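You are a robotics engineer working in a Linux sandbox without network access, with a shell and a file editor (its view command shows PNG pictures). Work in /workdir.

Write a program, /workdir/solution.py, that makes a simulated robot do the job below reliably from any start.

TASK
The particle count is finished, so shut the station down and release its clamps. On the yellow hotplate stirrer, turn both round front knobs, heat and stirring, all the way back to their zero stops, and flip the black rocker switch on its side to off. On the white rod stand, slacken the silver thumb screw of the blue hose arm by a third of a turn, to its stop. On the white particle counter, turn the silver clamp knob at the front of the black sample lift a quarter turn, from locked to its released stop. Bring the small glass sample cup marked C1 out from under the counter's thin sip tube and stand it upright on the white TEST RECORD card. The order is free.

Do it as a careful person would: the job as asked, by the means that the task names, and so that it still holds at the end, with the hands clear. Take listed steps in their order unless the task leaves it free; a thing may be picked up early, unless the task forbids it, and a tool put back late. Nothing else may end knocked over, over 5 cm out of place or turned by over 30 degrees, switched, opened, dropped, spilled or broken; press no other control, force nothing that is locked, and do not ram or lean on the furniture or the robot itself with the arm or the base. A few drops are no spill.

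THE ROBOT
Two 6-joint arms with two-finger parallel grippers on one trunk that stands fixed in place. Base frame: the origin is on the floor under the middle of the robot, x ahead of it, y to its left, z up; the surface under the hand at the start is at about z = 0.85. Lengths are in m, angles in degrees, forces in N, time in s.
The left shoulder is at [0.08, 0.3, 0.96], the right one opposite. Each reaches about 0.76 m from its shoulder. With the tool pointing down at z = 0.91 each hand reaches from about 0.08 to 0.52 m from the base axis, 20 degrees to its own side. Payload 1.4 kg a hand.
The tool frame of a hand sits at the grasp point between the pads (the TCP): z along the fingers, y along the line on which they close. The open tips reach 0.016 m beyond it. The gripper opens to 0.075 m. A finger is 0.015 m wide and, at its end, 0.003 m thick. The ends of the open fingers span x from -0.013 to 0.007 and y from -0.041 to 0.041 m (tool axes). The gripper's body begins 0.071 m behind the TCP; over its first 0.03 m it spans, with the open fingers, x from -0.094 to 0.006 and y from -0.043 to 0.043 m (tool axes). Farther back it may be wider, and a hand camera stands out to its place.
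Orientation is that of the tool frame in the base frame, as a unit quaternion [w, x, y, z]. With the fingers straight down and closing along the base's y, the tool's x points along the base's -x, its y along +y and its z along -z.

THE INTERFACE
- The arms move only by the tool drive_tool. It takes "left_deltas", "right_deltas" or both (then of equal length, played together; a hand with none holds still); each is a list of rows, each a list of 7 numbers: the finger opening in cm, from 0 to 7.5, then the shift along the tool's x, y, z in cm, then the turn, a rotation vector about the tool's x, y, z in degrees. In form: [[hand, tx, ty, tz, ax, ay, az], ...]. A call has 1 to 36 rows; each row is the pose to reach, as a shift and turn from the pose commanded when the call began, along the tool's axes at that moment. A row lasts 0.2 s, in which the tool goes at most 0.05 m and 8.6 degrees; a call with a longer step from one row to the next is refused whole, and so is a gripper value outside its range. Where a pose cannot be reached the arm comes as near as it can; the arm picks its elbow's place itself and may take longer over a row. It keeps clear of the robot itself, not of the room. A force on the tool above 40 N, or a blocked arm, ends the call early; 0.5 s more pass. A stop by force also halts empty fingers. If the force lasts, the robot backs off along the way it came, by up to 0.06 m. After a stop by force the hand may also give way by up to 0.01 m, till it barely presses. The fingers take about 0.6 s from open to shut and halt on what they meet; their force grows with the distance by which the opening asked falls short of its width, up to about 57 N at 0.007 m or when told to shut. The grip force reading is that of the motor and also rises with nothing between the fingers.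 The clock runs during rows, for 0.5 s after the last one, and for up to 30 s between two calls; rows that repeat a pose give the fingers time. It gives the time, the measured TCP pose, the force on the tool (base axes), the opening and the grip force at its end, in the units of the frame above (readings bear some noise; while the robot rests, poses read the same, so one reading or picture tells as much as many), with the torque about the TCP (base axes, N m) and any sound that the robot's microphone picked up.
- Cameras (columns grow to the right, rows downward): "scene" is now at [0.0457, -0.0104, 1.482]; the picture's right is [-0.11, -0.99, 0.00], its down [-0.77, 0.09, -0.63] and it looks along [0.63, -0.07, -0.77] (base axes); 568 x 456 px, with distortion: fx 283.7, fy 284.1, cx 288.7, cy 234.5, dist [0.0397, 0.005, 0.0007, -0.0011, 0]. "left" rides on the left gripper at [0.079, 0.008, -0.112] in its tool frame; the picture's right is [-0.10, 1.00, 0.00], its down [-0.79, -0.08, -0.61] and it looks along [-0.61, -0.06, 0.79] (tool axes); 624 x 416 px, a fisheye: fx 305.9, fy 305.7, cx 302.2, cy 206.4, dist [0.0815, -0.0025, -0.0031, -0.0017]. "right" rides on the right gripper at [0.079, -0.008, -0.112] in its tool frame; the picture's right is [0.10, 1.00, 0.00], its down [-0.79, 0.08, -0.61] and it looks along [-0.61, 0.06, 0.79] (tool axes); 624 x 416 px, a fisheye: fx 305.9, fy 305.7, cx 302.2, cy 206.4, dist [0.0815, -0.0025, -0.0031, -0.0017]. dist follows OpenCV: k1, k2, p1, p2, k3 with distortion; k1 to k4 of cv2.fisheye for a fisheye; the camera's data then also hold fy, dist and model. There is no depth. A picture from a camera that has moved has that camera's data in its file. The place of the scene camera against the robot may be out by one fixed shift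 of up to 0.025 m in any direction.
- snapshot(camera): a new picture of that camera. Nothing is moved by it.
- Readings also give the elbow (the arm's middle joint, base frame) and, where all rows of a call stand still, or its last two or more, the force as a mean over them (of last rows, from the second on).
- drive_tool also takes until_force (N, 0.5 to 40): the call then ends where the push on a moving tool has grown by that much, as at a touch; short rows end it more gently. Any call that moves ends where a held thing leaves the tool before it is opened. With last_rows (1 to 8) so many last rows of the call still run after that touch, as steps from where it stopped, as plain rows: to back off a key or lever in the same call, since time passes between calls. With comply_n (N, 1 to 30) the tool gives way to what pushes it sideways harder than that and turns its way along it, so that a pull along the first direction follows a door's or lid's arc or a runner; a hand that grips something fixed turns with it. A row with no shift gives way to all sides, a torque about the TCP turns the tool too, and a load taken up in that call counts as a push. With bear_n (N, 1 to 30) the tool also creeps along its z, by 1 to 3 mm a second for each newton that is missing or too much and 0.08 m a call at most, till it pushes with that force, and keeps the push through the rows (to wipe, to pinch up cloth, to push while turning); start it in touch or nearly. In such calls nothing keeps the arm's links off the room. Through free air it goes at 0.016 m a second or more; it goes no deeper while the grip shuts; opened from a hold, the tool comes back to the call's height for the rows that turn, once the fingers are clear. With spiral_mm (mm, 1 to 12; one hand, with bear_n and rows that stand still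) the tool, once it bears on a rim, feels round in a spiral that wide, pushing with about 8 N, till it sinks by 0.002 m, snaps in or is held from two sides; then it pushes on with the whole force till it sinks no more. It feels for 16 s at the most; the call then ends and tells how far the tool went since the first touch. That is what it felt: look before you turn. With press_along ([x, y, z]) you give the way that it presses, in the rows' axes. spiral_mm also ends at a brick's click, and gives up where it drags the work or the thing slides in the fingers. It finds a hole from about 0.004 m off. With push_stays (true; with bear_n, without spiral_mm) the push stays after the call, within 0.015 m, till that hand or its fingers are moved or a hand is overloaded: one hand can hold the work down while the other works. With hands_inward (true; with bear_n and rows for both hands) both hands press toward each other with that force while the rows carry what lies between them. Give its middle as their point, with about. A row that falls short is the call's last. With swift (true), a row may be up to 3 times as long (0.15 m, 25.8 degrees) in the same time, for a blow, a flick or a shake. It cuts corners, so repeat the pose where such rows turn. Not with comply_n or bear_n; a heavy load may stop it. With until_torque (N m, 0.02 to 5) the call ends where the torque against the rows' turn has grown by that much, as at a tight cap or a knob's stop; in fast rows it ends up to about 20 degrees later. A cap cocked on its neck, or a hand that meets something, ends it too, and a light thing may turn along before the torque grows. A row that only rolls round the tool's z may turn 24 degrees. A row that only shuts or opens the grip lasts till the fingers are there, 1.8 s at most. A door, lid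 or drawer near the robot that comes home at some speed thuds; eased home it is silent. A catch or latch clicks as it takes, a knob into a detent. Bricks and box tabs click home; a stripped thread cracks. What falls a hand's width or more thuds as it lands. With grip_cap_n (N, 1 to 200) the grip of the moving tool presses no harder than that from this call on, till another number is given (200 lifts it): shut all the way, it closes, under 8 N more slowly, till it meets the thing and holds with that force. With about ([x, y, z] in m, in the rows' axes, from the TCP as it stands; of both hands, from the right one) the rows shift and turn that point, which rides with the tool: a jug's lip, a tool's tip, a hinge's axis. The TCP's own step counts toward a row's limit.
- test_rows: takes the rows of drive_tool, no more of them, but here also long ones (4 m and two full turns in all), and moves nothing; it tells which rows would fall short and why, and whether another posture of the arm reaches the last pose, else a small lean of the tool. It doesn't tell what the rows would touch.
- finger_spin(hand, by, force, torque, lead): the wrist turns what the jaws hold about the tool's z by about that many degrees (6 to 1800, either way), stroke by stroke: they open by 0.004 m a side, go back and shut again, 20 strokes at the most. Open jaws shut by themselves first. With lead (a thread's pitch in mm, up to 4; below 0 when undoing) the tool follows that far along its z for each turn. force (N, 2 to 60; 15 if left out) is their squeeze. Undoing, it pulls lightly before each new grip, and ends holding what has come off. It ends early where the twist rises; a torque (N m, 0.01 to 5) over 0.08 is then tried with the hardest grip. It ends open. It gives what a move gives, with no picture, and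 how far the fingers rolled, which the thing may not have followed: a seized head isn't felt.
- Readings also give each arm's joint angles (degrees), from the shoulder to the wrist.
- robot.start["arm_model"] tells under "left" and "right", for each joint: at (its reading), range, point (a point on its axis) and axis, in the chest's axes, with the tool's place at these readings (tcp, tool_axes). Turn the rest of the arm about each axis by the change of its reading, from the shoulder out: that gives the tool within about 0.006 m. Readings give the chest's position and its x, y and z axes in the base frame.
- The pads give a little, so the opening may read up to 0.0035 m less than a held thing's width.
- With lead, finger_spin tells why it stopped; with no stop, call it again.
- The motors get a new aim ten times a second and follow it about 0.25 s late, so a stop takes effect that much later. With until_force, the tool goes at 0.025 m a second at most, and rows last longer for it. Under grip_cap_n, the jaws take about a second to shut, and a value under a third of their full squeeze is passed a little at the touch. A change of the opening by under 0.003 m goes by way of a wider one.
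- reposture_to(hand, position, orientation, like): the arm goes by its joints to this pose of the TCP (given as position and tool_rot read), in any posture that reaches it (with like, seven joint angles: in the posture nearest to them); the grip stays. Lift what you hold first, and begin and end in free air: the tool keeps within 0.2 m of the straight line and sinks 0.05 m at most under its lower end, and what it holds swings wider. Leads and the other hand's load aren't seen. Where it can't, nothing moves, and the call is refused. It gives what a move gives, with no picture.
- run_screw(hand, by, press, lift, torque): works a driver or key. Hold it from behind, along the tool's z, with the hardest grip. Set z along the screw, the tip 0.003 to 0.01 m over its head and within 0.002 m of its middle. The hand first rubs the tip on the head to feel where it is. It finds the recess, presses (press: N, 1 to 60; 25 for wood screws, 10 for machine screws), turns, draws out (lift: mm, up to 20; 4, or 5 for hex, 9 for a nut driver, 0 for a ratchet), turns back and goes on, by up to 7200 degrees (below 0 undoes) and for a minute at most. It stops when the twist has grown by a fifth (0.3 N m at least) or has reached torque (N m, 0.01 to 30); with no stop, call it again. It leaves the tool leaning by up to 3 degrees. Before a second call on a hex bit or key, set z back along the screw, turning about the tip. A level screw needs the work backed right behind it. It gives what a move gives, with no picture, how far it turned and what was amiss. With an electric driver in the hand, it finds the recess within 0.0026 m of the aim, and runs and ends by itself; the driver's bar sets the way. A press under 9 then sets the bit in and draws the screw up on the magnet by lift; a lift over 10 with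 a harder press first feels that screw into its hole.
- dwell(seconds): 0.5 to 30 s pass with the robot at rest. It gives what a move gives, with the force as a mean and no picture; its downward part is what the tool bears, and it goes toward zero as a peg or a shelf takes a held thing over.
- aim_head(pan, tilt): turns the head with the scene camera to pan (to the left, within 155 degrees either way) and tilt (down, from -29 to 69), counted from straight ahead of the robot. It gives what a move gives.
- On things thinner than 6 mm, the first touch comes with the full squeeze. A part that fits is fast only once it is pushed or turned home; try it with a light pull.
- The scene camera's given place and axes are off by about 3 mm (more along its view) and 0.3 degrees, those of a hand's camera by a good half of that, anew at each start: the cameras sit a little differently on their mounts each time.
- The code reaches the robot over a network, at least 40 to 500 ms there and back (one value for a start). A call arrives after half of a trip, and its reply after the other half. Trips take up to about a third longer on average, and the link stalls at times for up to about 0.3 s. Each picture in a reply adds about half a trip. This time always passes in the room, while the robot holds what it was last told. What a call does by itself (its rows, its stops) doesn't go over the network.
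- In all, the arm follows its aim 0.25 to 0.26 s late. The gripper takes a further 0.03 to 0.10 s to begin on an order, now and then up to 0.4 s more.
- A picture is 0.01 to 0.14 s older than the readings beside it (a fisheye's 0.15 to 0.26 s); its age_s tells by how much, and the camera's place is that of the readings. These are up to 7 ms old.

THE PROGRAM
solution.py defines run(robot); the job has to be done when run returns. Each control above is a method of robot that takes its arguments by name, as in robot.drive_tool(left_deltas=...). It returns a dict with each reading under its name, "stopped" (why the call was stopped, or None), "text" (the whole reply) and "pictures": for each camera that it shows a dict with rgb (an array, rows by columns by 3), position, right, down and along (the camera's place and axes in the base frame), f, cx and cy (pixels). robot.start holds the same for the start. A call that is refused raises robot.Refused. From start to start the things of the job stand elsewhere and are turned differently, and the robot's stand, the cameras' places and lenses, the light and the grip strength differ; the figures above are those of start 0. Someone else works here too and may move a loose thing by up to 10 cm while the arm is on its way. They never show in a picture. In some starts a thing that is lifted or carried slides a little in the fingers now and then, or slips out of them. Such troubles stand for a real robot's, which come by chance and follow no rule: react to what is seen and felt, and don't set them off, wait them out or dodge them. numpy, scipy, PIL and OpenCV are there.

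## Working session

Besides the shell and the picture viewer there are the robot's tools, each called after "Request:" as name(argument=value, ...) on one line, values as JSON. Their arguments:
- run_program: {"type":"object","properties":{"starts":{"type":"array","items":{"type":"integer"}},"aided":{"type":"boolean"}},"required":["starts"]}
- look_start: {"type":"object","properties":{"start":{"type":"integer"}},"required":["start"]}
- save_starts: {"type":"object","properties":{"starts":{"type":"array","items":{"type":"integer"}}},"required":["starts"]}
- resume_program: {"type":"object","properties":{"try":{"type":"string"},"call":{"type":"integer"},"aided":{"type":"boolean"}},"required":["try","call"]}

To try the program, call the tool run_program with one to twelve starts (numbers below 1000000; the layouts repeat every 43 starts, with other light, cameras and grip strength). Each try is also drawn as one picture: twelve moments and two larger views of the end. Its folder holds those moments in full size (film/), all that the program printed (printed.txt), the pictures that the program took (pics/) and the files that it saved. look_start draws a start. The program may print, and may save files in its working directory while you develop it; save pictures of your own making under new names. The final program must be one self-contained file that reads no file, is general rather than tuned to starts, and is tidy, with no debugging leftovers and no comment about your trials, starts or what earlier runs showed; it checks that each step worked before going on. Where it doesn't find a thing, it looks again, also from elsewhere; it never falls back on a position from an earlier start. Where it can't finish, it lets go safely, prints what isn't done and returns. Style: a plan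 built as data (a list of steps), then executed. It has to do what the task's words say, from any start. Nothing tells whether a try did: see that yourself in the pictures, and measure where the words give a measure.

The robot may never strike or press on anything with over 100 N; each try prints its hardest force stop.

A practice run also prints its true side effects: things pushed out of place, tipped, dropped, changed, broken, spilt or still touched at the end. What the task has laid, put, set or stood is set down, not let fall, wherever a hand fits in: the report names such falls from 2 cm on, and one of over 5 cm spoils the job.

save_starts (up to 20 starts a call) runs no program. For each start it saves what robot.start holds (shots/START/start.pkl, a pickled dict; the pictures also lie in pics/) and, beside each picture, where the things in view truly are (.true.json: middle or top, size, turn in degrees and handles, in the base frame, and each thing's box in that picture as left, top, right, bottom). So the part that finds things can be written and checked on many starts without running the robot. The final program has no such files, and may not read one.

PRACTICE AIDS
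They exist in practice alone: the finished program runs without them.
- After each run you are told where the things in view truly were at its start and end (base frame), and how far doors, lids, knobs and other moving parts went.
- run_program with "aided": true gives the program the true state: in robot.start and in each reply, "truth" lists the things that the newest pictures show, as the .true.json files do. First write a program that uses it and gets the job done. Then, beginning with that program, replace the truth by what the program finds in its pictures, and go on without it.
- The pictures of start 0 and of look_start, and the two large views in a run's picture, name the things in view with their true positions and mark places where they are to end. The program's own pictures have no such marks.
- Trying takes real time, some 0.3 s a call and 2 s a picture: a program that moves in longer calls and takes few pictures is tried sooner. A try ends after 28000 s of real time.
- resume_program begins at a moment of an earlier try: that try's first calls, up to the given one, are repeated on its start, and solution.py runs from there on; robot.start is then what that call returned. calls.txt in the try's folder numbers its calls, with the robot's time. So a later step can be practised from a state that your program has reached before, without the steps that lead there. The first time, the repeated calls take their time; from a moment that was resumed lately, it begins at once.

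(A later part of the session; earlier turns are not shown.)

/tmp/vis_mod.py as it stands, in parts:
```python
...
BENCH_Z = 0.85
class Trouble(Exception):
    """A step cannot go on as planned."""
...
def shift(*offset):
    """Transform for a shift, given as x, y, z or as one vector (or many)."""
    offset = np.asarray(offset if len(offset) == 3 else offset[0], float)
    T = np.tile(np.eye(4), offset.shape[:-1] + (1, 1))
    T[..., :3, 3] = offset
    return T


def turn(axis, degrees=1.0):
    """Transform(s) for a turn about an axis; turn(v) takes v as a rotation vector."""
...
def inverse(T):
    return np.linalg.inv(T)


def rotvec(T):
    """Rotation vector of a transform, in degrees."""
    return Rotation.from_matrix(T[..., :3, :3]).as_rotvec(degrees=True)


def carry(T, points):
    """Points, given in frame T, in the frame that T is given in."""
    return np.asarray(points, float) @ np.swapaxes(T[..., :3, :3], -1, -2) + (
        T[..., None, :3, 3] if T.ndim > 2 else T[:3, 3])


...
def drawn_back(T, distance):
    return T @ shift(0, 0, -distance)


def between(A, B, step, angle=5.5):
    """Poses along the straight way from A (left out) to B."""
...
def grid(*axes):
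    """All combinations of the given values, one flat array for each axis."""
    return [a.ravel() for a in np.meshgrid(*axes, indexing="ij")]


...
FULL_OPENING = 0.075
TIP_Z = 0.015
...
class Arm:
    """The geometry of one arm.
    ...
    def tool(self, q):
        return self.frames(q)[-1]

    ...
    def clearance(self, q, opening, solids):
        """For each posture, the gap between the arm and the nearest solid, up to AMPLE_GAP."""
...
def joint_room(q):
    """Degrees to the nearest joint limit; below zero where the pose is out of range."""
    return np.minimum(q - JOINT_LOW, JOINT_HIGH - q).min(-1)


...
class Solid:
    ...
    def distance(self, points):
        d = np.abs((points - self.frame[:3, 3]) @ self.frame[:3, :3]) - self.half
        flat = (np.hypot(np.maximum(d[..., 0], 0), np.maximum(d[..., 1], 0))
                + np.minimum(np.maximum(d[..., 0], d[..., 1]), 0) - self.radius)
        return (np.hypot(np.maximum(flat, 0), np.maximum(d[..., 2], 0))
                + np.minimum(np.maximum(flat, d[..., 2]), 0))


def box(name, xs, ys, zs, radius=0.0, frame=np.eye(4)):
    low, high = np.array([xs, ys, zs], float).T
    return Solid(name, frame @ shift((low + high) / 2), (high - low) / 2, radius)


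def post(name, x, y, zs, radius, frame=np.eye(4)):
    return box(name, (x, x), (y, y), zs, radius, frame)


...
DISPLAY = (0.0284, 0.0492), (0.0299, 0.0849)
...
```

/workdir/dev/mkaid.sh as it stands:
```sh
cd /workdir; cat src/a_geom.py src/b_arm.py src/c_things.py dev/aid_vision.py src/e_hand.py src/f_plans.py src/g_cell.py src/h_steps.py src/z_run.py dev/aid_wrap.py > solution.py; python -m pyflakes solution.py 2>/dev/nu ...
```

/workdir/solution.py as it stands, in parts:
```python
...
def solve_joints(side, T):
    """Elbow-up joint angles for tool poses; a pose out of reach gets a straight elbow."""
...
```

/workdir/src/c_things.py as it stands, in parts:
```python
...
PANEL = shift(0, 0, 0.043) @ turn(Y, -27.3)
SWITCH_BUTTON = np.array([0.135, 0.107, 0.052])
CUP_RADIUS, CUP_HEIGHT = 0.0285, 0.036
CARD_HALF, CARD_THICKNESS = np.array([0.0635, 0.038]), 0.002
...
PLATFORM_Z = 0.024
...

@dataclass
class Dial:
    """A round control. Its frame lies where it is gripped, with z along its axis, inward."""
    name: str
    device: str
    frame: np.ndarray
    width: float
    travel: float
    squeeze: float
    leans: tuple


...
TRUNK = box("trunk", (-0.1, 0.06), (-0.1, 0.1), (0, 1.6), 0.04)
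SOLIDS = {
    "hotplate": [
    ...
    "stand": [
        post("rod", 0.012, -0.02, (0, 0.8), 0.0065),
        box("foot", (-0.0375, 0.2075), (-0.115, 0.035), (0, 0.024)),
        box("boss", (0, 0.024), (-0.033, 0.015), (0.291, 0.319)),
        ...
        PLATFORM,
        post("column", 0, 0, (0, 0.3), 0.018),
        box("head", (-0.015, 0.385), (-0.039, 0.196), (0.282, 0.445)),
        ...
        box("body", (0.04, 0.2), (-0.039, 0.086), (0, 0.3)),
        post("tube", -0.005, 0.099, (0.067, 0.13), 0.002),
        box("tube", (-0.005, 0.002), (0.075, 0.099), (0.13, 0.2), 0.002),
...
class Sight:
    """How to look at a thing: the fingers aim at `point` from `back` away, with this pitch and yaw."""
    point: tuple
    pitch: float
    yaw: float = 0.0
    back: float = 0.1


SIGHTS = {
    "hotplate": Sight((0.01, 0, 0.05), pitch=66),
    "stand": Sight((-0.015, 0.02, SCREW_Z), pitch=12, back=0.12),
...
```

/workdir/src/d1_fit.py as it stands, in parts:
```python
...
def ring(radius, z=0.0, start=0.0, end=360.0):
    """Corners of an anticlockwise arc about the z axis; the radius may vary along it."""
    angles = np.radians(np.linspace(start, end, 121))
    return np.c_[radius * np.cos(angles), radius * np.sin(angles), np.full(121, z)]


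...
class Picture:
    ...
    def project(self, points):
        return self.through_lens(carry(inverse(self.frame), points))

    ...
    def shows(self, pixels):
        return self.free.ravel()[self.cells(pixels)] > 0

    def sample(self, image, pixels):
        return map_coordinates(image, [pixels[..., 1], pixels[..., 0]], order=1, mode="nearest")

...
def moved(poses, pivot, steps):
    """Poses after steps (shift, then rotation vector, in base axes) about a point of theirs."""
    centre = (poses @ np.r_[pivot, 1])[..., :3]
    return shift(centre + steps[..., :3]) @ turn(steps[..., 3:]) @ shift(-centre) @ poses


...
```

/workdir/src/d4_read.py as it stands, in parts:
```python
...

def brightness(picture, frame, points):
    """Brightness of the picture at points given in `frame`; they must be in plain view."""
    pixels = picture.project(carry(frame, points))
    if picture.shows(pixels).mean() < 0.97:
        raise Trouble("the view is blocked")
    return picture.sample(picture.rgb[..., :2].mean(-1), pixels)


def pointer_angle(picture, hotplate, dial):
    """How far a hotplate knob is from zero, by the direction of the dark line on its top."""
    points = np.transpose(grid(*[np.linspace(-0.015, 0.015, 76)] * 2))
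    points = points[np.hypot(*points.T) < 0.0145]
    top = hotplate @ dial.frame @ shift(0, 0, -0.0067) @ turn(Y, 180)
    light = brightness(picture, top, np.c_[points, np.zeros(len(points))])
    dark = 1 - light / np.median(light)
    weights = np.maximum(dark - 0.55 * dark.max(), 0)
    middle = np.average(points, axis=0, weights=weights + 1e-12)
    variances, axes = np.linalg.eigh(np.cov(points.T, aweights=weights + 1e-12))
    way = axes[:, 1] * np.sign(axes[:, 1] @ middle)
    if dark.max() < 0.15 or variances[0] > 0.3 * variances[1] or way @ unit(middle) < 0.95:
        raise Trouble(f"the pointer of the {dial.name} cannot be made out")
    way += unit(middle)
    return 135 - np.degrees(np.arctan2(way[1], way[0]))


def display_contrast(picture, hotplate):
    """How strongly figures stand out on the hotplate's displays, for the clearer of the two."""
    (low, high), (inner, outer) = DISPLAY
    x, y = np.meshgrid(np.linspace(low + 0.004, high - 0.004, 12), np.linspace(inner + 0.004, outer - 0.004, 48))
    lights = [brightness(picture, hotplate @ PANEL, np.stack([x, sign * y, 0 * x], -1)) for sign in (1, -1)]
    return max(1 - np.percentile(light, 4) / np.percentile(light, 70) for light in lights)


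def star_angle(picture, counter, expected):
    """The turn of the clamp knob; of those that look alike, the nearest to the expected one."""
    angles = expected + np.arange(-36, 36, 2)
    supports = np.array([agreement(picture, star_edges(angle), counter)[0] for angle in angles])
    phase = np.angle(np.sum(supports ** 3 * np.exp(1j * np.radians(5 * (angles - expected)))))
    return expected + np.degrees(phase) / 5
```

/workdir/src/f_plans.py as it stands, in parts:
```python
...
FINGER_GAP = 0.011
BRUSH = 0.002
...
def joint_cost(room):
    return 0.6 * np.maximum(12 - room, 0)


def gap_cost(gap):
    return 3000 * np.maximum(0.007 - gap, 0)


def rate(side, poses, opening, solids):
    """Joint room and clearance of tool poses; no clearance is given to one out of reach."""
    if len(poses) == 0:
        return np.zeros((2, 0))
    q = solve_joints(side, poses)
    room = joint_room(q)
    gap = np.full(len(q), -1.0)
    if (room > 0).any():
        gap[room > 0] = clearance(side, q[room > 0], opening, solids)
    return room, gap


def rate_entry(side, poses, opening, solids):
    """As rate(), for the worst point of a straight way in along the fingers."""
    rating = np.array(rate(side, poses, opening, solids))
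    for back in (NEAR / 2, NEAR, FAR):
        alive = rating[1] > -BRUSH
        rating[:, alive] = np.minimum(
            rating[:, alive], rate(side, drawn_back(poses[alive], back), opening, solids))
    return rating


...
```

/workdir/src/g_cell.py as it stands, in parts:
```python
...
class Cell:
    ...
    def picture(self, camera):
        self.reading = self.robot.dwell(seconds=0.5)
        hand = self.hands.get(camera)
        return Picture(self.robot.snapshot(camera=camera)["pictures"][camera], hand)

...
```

```bash
cd /workdir && python - <<'E'
s=open('src/d4_read.py').read()
a=s.index('def brightness'); b=s.index('def pointer_angle')
s=s[:a]+'''def brightness(picture, frame, points):
    """Brightness of the picture at points given in `frame`; None unless they are in plain view."""
    pixels = picture.project(carry(frame, points))
    if picture.shows(pixels).mean() > 0.97:
        return picture.sample(picture.rgb[..., :2].mean(-1), pixels)


'''+s[b:]
s=s.replace("""    dark = 1 - light / np.median(light)
""","""    if light is None:
        raise Trouble(f"the {dial.name} is hidden")
    dark = 1 - light / np.median(light)
""")
a=s.index('def display_contrast'); b=s.index('def star_angle')
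s=s[:a]+'''def displays_lit(picture, hotplate):
    """Whether the hotplate's displays show figures."""
    (low, high), (inner, outer) = DISPLAY
    x, y = grid(np.linspace(low + 0.004, high - 0.004, 12), np.linspace(inner + 0.004, outer - 0.004, 48))
    lights = [brightness(picture, hotplate @ PANEL, np.c_[x, sign * y, 0 * x]) for sign in (1, -1)]
    contrasts = [1 - np.percentile(light, 4) / np.percentile(light, 70)
                 for light in lights if light is not None]
    if not contrasts:
        raise Trouble("the displays are hidden")
    return max(contrasts) > 0.25


'''+s[b:]
open('src/d4_read.py','w').write(s)

s=open('src/c_things.py').read()
s=s.replace('''    squeeze: float
    leans: tuple
''','''    squeeze: float
    leans: tuple
''')
s=s.replace('''post("column", 0, 0, (0, 0.3), 0.018),''','''post("column", 0.007, 0, (0, 0.3), 0.0186),''')
s=s.replace('''post("rod", 0.012, -0.02, (0, 0.8), 0.0065),
        box("foot", (-0.0375, 0.2075), (-0.115, 0.035), (0, 0.024)),''','''post("rod", 0.011, -0.02, (0, 0.8), 0.007),''')
s=s.replace('''SOLIDS = {''','''STAND_FOOT = box("foot", (-0.0375, 0.2075), (-0.115, 0.035), (0, 0.024))
SOLIDS = {''')
s=s.replace('post("tube", -0.005, 0.099, (0.067, 0.13), 0.002)','post("tube", -0.007, 0.1, (0.067, 0.13), 0.002)')
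s=s.replace('Sight((0.01, 0, 0.05), pitch=66)','Sight((0.01, 0, 0.05), pitch=66, back=0.115)')
open('src/c_things.py','w').write(s)
E
cat > src/e_hand.py <<'E'
# ---------------------------------------------------------------- moving an arm

FOLDED = np.array([[-30.0, 125.0, 60.0], [-10.0, 100.0, 60.0], [-30.0, 105.0, 30.0]])
# Friction leaves each joint this many degrees behind its command, in the way it last moved.
JOINT_DRAG = np.array([0.22, 0.62, 0.42, 0.25, 0.2, 0.15])
ROWS_PER_CALL = 32


def joint_line(start, end, step):
    count = int(np.abs(end - start).max() / step) + 1
    return start + np.linspace(0, 1, count + 1)[:, None] * (end - start)


def find_route(arm, start, end, opening, solids, wanted_gap):
    """Postures between which straight joint moves keep the arm clear; None if there are none."""
    gaps = np.minimum(wanted_gap, arm.clearance([start, end], opening, solids) - 0.003)

    def retreats(q):
        poses = [shift(0, 0, up) @ drawn_back(arm.tool(q), back)
                 for up, back in ((0, 0.06), (0.06, 0), (0.06, 0.08), (0.14, 0.08))]
        found = np.r_[arm.joints(poses), [[q[0], *fold, 0, q[5] * k] for fold in FOLDED for k in (1, 0)]]
        return [q] + list(found[joint_room(found) > 0])

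    def clear(a, b):
        line = joint_line(a, b, 3.0)
        from_ends = [np.abs(line - q).max(1) for q in (start, end)]
        need = np.min([gap + 0.0006 * np.maximum(far - 6, 0) for gap, far in zip(gaps, from_ends)], axis=0)
        return (arm.clearance(line, opening, solids) >= np.minimum(need, wanted_gap)).all()

    outs = [q for q in retreats(start) if clear(start, q)]
    ins = [q for q in retreats(end) if clear(q, end)]
    routes = [np.array([start, a, b, end]) for a in outs for b in ins]
    for route in sorted(routes, key=lambda r: np.linalg.norm(np.diff(r, axis=0), axis=1).sum()):
        if clear(route[1], route[2]):
            return [b for a, b in zip(route, route[1:]) if np.any(a != b)]


class Hand:
    """One arm. Poses are those believed true; postures are joint angles as the motors have them.

    `target` is the posture in which the arm is expected to rest under the present command.
    """

    def __init__(self, cell, side):
        self.cell, self.side = cell, side
        self.motors = Arm(side)
        self.target = self.joints
        self.way = np.zeros(6)
        self.grip = FULL_OPENING
        self.has_seen = set()

    def read(self, name):
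        return self.cell.reading[f"{self.side}_{name}"]

    @property
    def arm(self):
        return self.cell.belief.arm(self.side)

    @property
    def reported(self):
        w, x, y, z = self.read("tool_rot")
        return shift(self.read("position")) @ turn(Rotation.from_quat([x, y, z, w]).as_rotvec(degrees=True))

    @property
    def joints(self):
        return self.motors.joints(self.reported)

    @property
    def pose(self):
        return self.arm.tool(self.joints)

    @property
    def aim(self):
        return self.arm.tool(self.target)

    @property
    def lag(self):
        """Where the tool is, seen from where it is aimed (base axes)."""
        return self.pose[:3, 3] - self.aim[:3, 3]

    def holds(self, width):
        return abs(self.read("opening") - width) < 0.006

    def follow(self, postures, **options):
        """Drive through postures, leading each joint by its friction; returns why it stopped, if it did."""
        for first in range(0, len(postures), ROWS_PER_CALL):
            q = np.array([self.target, *postures[first:first + ROWS_PER_CALL]])
            ways = [self.way]
            for step in np.diff(q, axis=0):
                ways.append(np.clip(ways[-1] + step / 0.12, -1, 1))
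            commands = self.motors.tool(q + JOINT_DRAG * np.array(ways))
            steps = inverse(commands[0]) @ commands[1:]
            rows = np.c_[np.full(len(steps), 100 * self.grip), 100 * steps[:, :3, 3], rotvec(steps)]
            self.cell.call("drive_tool", **{f"{self.side}_deltas": rows.tolist()}, **options)
            self.target, self.way = q[-1], ways[-1]
            if self.cell.reading["stopped"]:
                self.target, self.way = self.joints, np.zeros(6)
                return self.cell.reading["stopped"]

    def move(self, postures, **options):
        stopped = self.follow(postures, **options)
        if stopped:
            raise Trouble(f"the {self.side} arm stopped: {stopped}")

    def glide(self, T, step=0.015):
        self.move(self.arm.joints([*between(self.aim, T, step), T]))

    def settle(self, T, step=0.015, tolerance=0.0012, tries=4):
        """Go to T in free air, and take out what the soft joints leave over."""
        self.target = self.joints
        for _ in range(tries):
            self.glide(T, step)
            miss = np.linalg.norm(self.lag)
            if miss > 0.02:
                raise Trouble(f"the {self.side} arm does not get to its place")
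            self.target = self.joints
            if miss < tolerance:
                return

    def travel(self, end):
        """Go to a posture round everything that is known; by a wide berth until the hand's
        camera has shown where the hand truly is."""
        q = self.target = self.joints
        for gap in (0.03, 0.015) if self.has_seen else (0.06, 0.04):
            route = find_route(self.arm, q, end, self.grip, self.cell.solids(), gap)
            if route is not None:
                break
        else:
            raise Trouble(f"there is no clear way for the {self.side} arm")
        postures = []
        for stop in route:
            line = joint_line(q, stop, 0.5)
            steps = inverse(self.motors.tool(line[:-1])) @ self.motors.tool(line[1:])
            rows = np.cumsum(np.maximum(np.linalg.norm(steps[:, :3, 3], axis=1) / 0.028,
                                        np.linalg.norm(rotvec(steps), axis=1) / 5.3))
            marks = np.linspace(0, rows[-1], int(rows[-1]) + 2)[1:-1]
            postures += [*line[1:][np.searchsorted(rows, marks)], stop, stop]
            q = stop
        self.move(postures)
        self.target = self.joints

    def go_to(self, T):
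        self.travel(self.arm.joints(T))

    def park(self, outward=25.0):
        posture = np.array([outward if self.side == "left" else -outward, -48, 128, 50, 0, 0])
        if np.abs(self.joints - posture).max() > 5:
            self.travel(posture)

    def squeeze(self, force):
        self.grip = 0.0
        self.move([self.target] * 6, grip_cap_n=force)

    def lower_until_it_rests(self, most, step=0.004):
        """Lower what the hand holds until it stops following; returns how far it went."""
        start = self.pose[2, 3]
        for _ in range(int(most / step)):
            before = self.pose[2, 3]
            self.glide(shift(0, 0, -step) @ self.aim)
            if before - self.pose[2, 3] < 0.4 * step and self.lag[2] > 0.004:
                return start - self.pose[2, 3]
        raise Trouble("what the hand holds finds no rest")

    def let_go(self, opening):
        """Take the load off the arm, open the fingers and draw straight back."""
        self.follow(joint_line(self.target, self.joints, 1.0))
        self.grip = opening
        self.follow([self.target] * 3)
        self.target = self.joints
        postures = self.arm.joints(between(self.aim, drawn_back(self.aim, 0.07), 0.012))
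        self.move(postures[np.minimum.accumulate(joint_room(postures)) > -2])


E
python - <<'E'
s=open('/workdir/src/f_plans.py').read()
s=s.replace('def rate(side,','def rate(arm,').replace('q = solve_joints(side, poses)','q = arm.joints(poses)').replace('clearance(side, q[room > 0]','arm.clearance(q[room > 0]')
s=s.replace('def rate_entry(side,','def rate_entry(arm,').replace('np.array(rate(side, poses','np.array(rate(arm, poses').replace('rate(side, drawn_back(poses[alive]','rate(arm, drawn_back(poses[alive]')
a=s.index('@dataclass\nclass Stroke')
s=s[:a]+'''def costs_of(room, gap):
    return np.where(gap > 0, joint_cost(room) + gap_cost(gap), np.inf)


@dataclass
class Stroke:
    """One grip on a dial: the tool's pose in the dial's frame, and how far it can turn."""
    hand: Hand
    grasp: np.ndarray
    degrees: float


def plan_stroke(cell, hands, dial, wanted, sink):
    """The best grip for turning a dial anticlockwise by up to `wanted` degrees and then
    lowering it by `sink`."""
    rolls = np.arange(180, -180, -5)
    grips = [(lean, tilt, short) for lean in dial.leans
             for tilt, short in ((0, 0.007), (0, 0.0105), (7, 0.009), (-7, 0.009))]
    solids = cell.solids(without=dial.name)
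    best, best_cost = None, np.inf
    for hand, (lean, tilt, short) in product(hands, grips):
        style = 0.25 * abs(lean) + abs(tilt) + 1500 * (short - 0.007) + 2 * (hand is not cell.working)
        if style > best_cost:
            continue
        grasps = turn(Z, rolls) @ turn(Y, lean) @ turn(X, tilt) @ shift(0, 0, -short)
        poses = cell.pose(dial.device) @ dial.frame @ grasps
        turning = costs_of(*rate(hand.arm, poses, dial.width, solids))
        if np.isinf(turning).all():
            continue
        entering = leaving = costs_of(*rate_entry(hand.arm, poses, dial.width + 2 * FINGER_GAP, solids))
        if sink:
            room, _ = rate_entry(hand.arm, shift(0, 0, -sink) @ poses, dial.width, [])
            leaving = np.where(room > 0, np.maximum(entering, joint_cost(room)), np.inf)
        for count in range(int(np.ceil(wanted / 5)), 1, -1):
            costs = np.max([np.roll(turning, -k) for k in range(count + 1)], axis=0)
            costs += np.maximum(entering, np.roll(leaving, -count)) + style + 0.02 * np.abs(rolls - 2.5 * count)
            if 5 * count < wanted:
                costs += 25 + 0.6 * (wanted - 5 * count)
            first = np.argmin(costs)
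            if costs[first] < best_cost:
                best, best_cost = Stroke(hand, grasps[first], min(5 * count, wanted)), costs[first]
    if best is None:
        raise Trouble(f"the {dial.name} is out of reach")
    return best


PRESS_GAP, PRESS_DEPTH = 0.014, 0.016
SWITCH_STANDOFF = np.array([-0.055, 0.04, 0.025])


@dataclass
class Press:
    """The tool's pose on the hotplate with the shut fingertips on the switch."""
    hand: Hand
    touch: np.ndarray


def plan_press(cell, hands):
    pitch, yaw, roll = grid(np.arange(15, 61, 5), np.arange(-70, -14, 5), [0, -25, 25, -50, 50])
    touches = shift(SWITCH_BUTTON) @ aim(pitch, yaw, roll) @ shift(0, 0, -TIP_Z)
    pose, choices = cell.pose("hotplate"), []
    for hand in hands:
        room, gap = np.min([rate(hand.arm, pose @ shift(offset) @ touches, 0, cell.solids())
                            for offset in (0 * Y, PRESS_GAP * Y, SWITCH_STANDOFF)], axis=0)
        room = np.minimum(room, joint_room(hand.arm.joints(pose @ shift(0, -PRESS_DEPTH, 0) @ touches)))
        costs = (joint_cost(room) + gap_cost(gap + 0.004) + 0.2 * np.hypot(pitch - 35, yaw + 50)
                 + 0.15 * np.abs(roll))
        choices += [(costs[k], Press(hand, touches[k])) for k in np.flatnonzero((gap > 0) & (room > 0))]
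    if not choices:
        raise Trouble("the switch is out of reach")
    return min(choices, key=lambda choice: choice[0])[1]


CARRY_HEIGHT, LIFT_OFF = 0.015, 0.002
PLATFORM_FRONT = np.array([-0.03, 0.099])


@dataclass
class Haul:
    """A move of the cup: the tool's pose on the cup, and where the cup is to stand."""
    hand: Hand
    grasp: np.ndarray
    opening: float
    goal: np.ndarray
    to_card: bool


def on_platform(cup):
    return cup[2, 3] > BENCH_Z + PLATFORM_Z / 2


def card_middle(cell):
    return cell.pose("card")[:3, 3] + CARD_THICKNESS * Z


def plan_haul(cell, hands):
    """The best way to take the cup to the card, or first to a spot where it is easier to grip."""
    pitch, yaw, short, height = grid([22, 26, 30, 34, 38, 42, 48, 56, 68], np.arange(-78, 79, 6),
                                     [0.002, 0.007, 0.011], [0.024, 0.02])
    grasps = turn(Z, yaw) @ shift(-short[:, None] * X + height[:, None] * Z) @ aim(pitch)
    style = 0.15 * np.abs(pitch - 48) + 40000 * short ** 2 + 250 * (0.024 - height)
    counter, cup, card = cell.pose("counter"), cell.pose("cup"), card_middle(cell)
    choices = []
    for hand, opening in product(hands, (FULL_OPENING, 0.069, 0.064)):
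        room, gap = rate_entry(hand.arm, cup @ grasps, opening, cell.solids(without="cup"))
        costs = (style + joint_cost(room) + gap_cost(gap) + 100 * (FULL_OPENING - opening)
                 + gap_cost(opening / 2 - CUP_RADIUS) / 2 + 0.05 * np.abs(hand.arm.joints(cup @ grasps)[:, 4]))
        choices += [(costs[k], hand, grasps[k], opening) for k in np.flatnonzero(gap > -BRUSH)]
    choices = sorted(choices, key=lambda choice: choice[0])[:150]
    goals = [(0, card)]
    front = carry(counter, [*PLATFORM_FRONT, PLATFORM_Z])
    if on_platform(cup) and np.linalg.norm(front - cup[:3, 3]) > 0.015:
        goals.append((10, front))
    goals += [(40 + 40 * part, np.r_[(card + part * (cup[:3, 3] - card))[:2], BENCH_Z]) for part in (0.25, 0.5)]
    best, best_cost = None, np.inf
    for detour, goal in goals:
        for cost, hand, grasp, opening in choices:
            if cost + detour > best_cost:
                break
            extra, _ = plan_way(cell, hand, cup, grasp, goal)
            if cost + detour + extra < best_cost:
                best, best_cost = Haul(hand, grasp, opening, goal, goal is card), cost + detour + extra
    if best is None:
        raise Trouble("the cup cannot be taken to the card")
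    return best


def plan_way(cell, hand, cup, grasp, goal):
    """Cost and cup poses of a low, upright carry to `goal`; no poses where there is no way."""
    arm, solids, counter = hand.arm, cell.solids(without="cup"), cell.pose("counter")
    way, end = [shift(0, 0, LIFT_OFF) @ cup], shift(goal - cup[:3, 3]) @ cup
    if on_platform(end):
        way += [shift(0, 0, LIFT_OFF) @ end, end]
        return (0.0, way) if way_is_clear(arm, way, grasp, solids) else (np.inf, [])
    if on_platform(cup):
        out = carry(inverse(counter), cup[:3, 3])[0] + 0.05 + CUP_RADIUS + 0.014
        way.append(shift(-out * counter[:3, 0]) @ way[0])
    way.append(shift(0, 0, BENCH_Z + CARRY_HEIGHT - way[-1][2, 3]) @ way[-1])
    twists = np.arange(-120, 121, 10)
    ends = end @ turn(Z, twists)
    room, gap = np.min([rate(arm, drawn_back(ends @ grasp, back), FULL_OPENING, solids)
                        for back in (0, 0.06)], axis=0)
    costs = costs_of(room, gap) + 0.05 * np.abs(twists)
    for k in [k for k in np.argsort(costs)[:3] if gap[k] > 0]:
        above = shift(0, 0, BENCH_Z + CARRY_HEIGHT - goal[2]) @ ends[k]
        if way_is_clear(arm, way + [above], grasp, solids):
            return costs[k], way + [above, ends[k]]
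    return np.inf, []


def way_is_clear(arm, way, grasp, solids):
    cups = np.concatenate([between(a, b, 0.015) for a, b in zip(way, way[1:])])
    if rate(arm, cups @ grasp, 2 * CUP_RADIUS, solids)[1].min() <= -2 * BRUSH:
        return False
    skin = carry(cups, np.r_[ring(CUP_RADIUS, 0.005)[::10], ring(CUP_RADIUS, 0.03)[::10]])
    return all(solid.distance(skin).min() > 0 for solid in solids)


def plan_views(cell, hand, pose, sight):
    """Tool poses from which the hand camera sees a thing well, each with its cost."""
    pitch, yaw, roll, back = grid(
        sight.pitch + np.array([0, 12, -12, 24, -24]), np.arange(-60, 61, 15),
        [0, 25, -25], sight.back + np.array([0, 0.04, 0.08, -0.03]))
    poses = pose @ shift(sight.point) @ aim(pitch, yaw, roll) @ shift(-back[:, None] * Z)
    room, gap = rate(hand.arm, poses, FULL_OPENING, cell.solids())
    wanted_gap = 0.04 if hand.has_seen else 0.065
    costs = (0.5 * np.abs(pitch - sight.pitch) + 0.35 * np.abs(yaw) + 0.3 * np.abs(roll) + joint_cost(room)
             + 200 * np.abs(back - sight.back) + 1500 * np.maximum(wanted_gap - gap, 0))
    views = []
    for k in np.argsort(costs):
        if len(views) < 4 and gap[k] > 0.65 * wanted_gap and all(
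                np.linalg.norm(rotvec(inverse(T) @ poses[k])) > 20 for _, T in views):
            views.append((costs[k], poses[k]))
    return views


'''
open('/workdir/src/f_plans.py','w').write(s)
s=open('/workdir/src/c_things.py').read()
s=s.replace("    pitch: float\n    yaw: float = 0.0\n    back: float = 0.1\n","    pitch: float\n    back: float\n").replace("with this pitch and yaw","pitched down so far")
open('/workdir/src/c_things.py','w').write(s)
E
sed -n 1,45p src/f_plans.py
```

```text
# ---------------------------------------------------------------- choosing grasps

FINGER_GAP = 0.011
BRUSH = 0.002
NEAR, FAR = 0.03, 0.08


def joint_cost(room):
    return 0.6 * np.maximum(12 - room, 0)


def gap_cost(gap):
    return 3000 * np.maximum(0.007 - gap, 0)


def rate(arm, poses, opening, solids):
    """Joint room and clearance of tool poses; no clearance is given to one out of reach."""
    if len(poses) == 0:
        return np.zeros((2, 0))
    q = arm.joints(poses)
    room = joint_room(q)
    gap = np.full(len(q), -1.0)
    if (room > 0).any():
        gap[room > 0] = arm.clearance(q[room > 0], opening, solids)
    return room, gap


def rate_entry(arm, poses, opening, solids):
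    """As rate(), for the worst point of a straight way in along the fingers."""
    rating = np.array(rate(arm, poses, opening, solids))
    for back in (NEAR / 2, NEAR, FAR):
        alive = rating[1] > -BRUSH
        rating[:, alive] = np.minimum(
            rating[:, alive], rate(arm, drawn_back(poses[alive], back), opening, solids))
    return rating


def costs_of(room, gap):
    return np.where(gap > 0, joint_cost(room) + gap_cost(gap), np.inf)


@dataclass
class Stroke:
    """One grip on a dial: the tool's pose in the dial's frame, and how far it can turn."""
    hand: Hand
```

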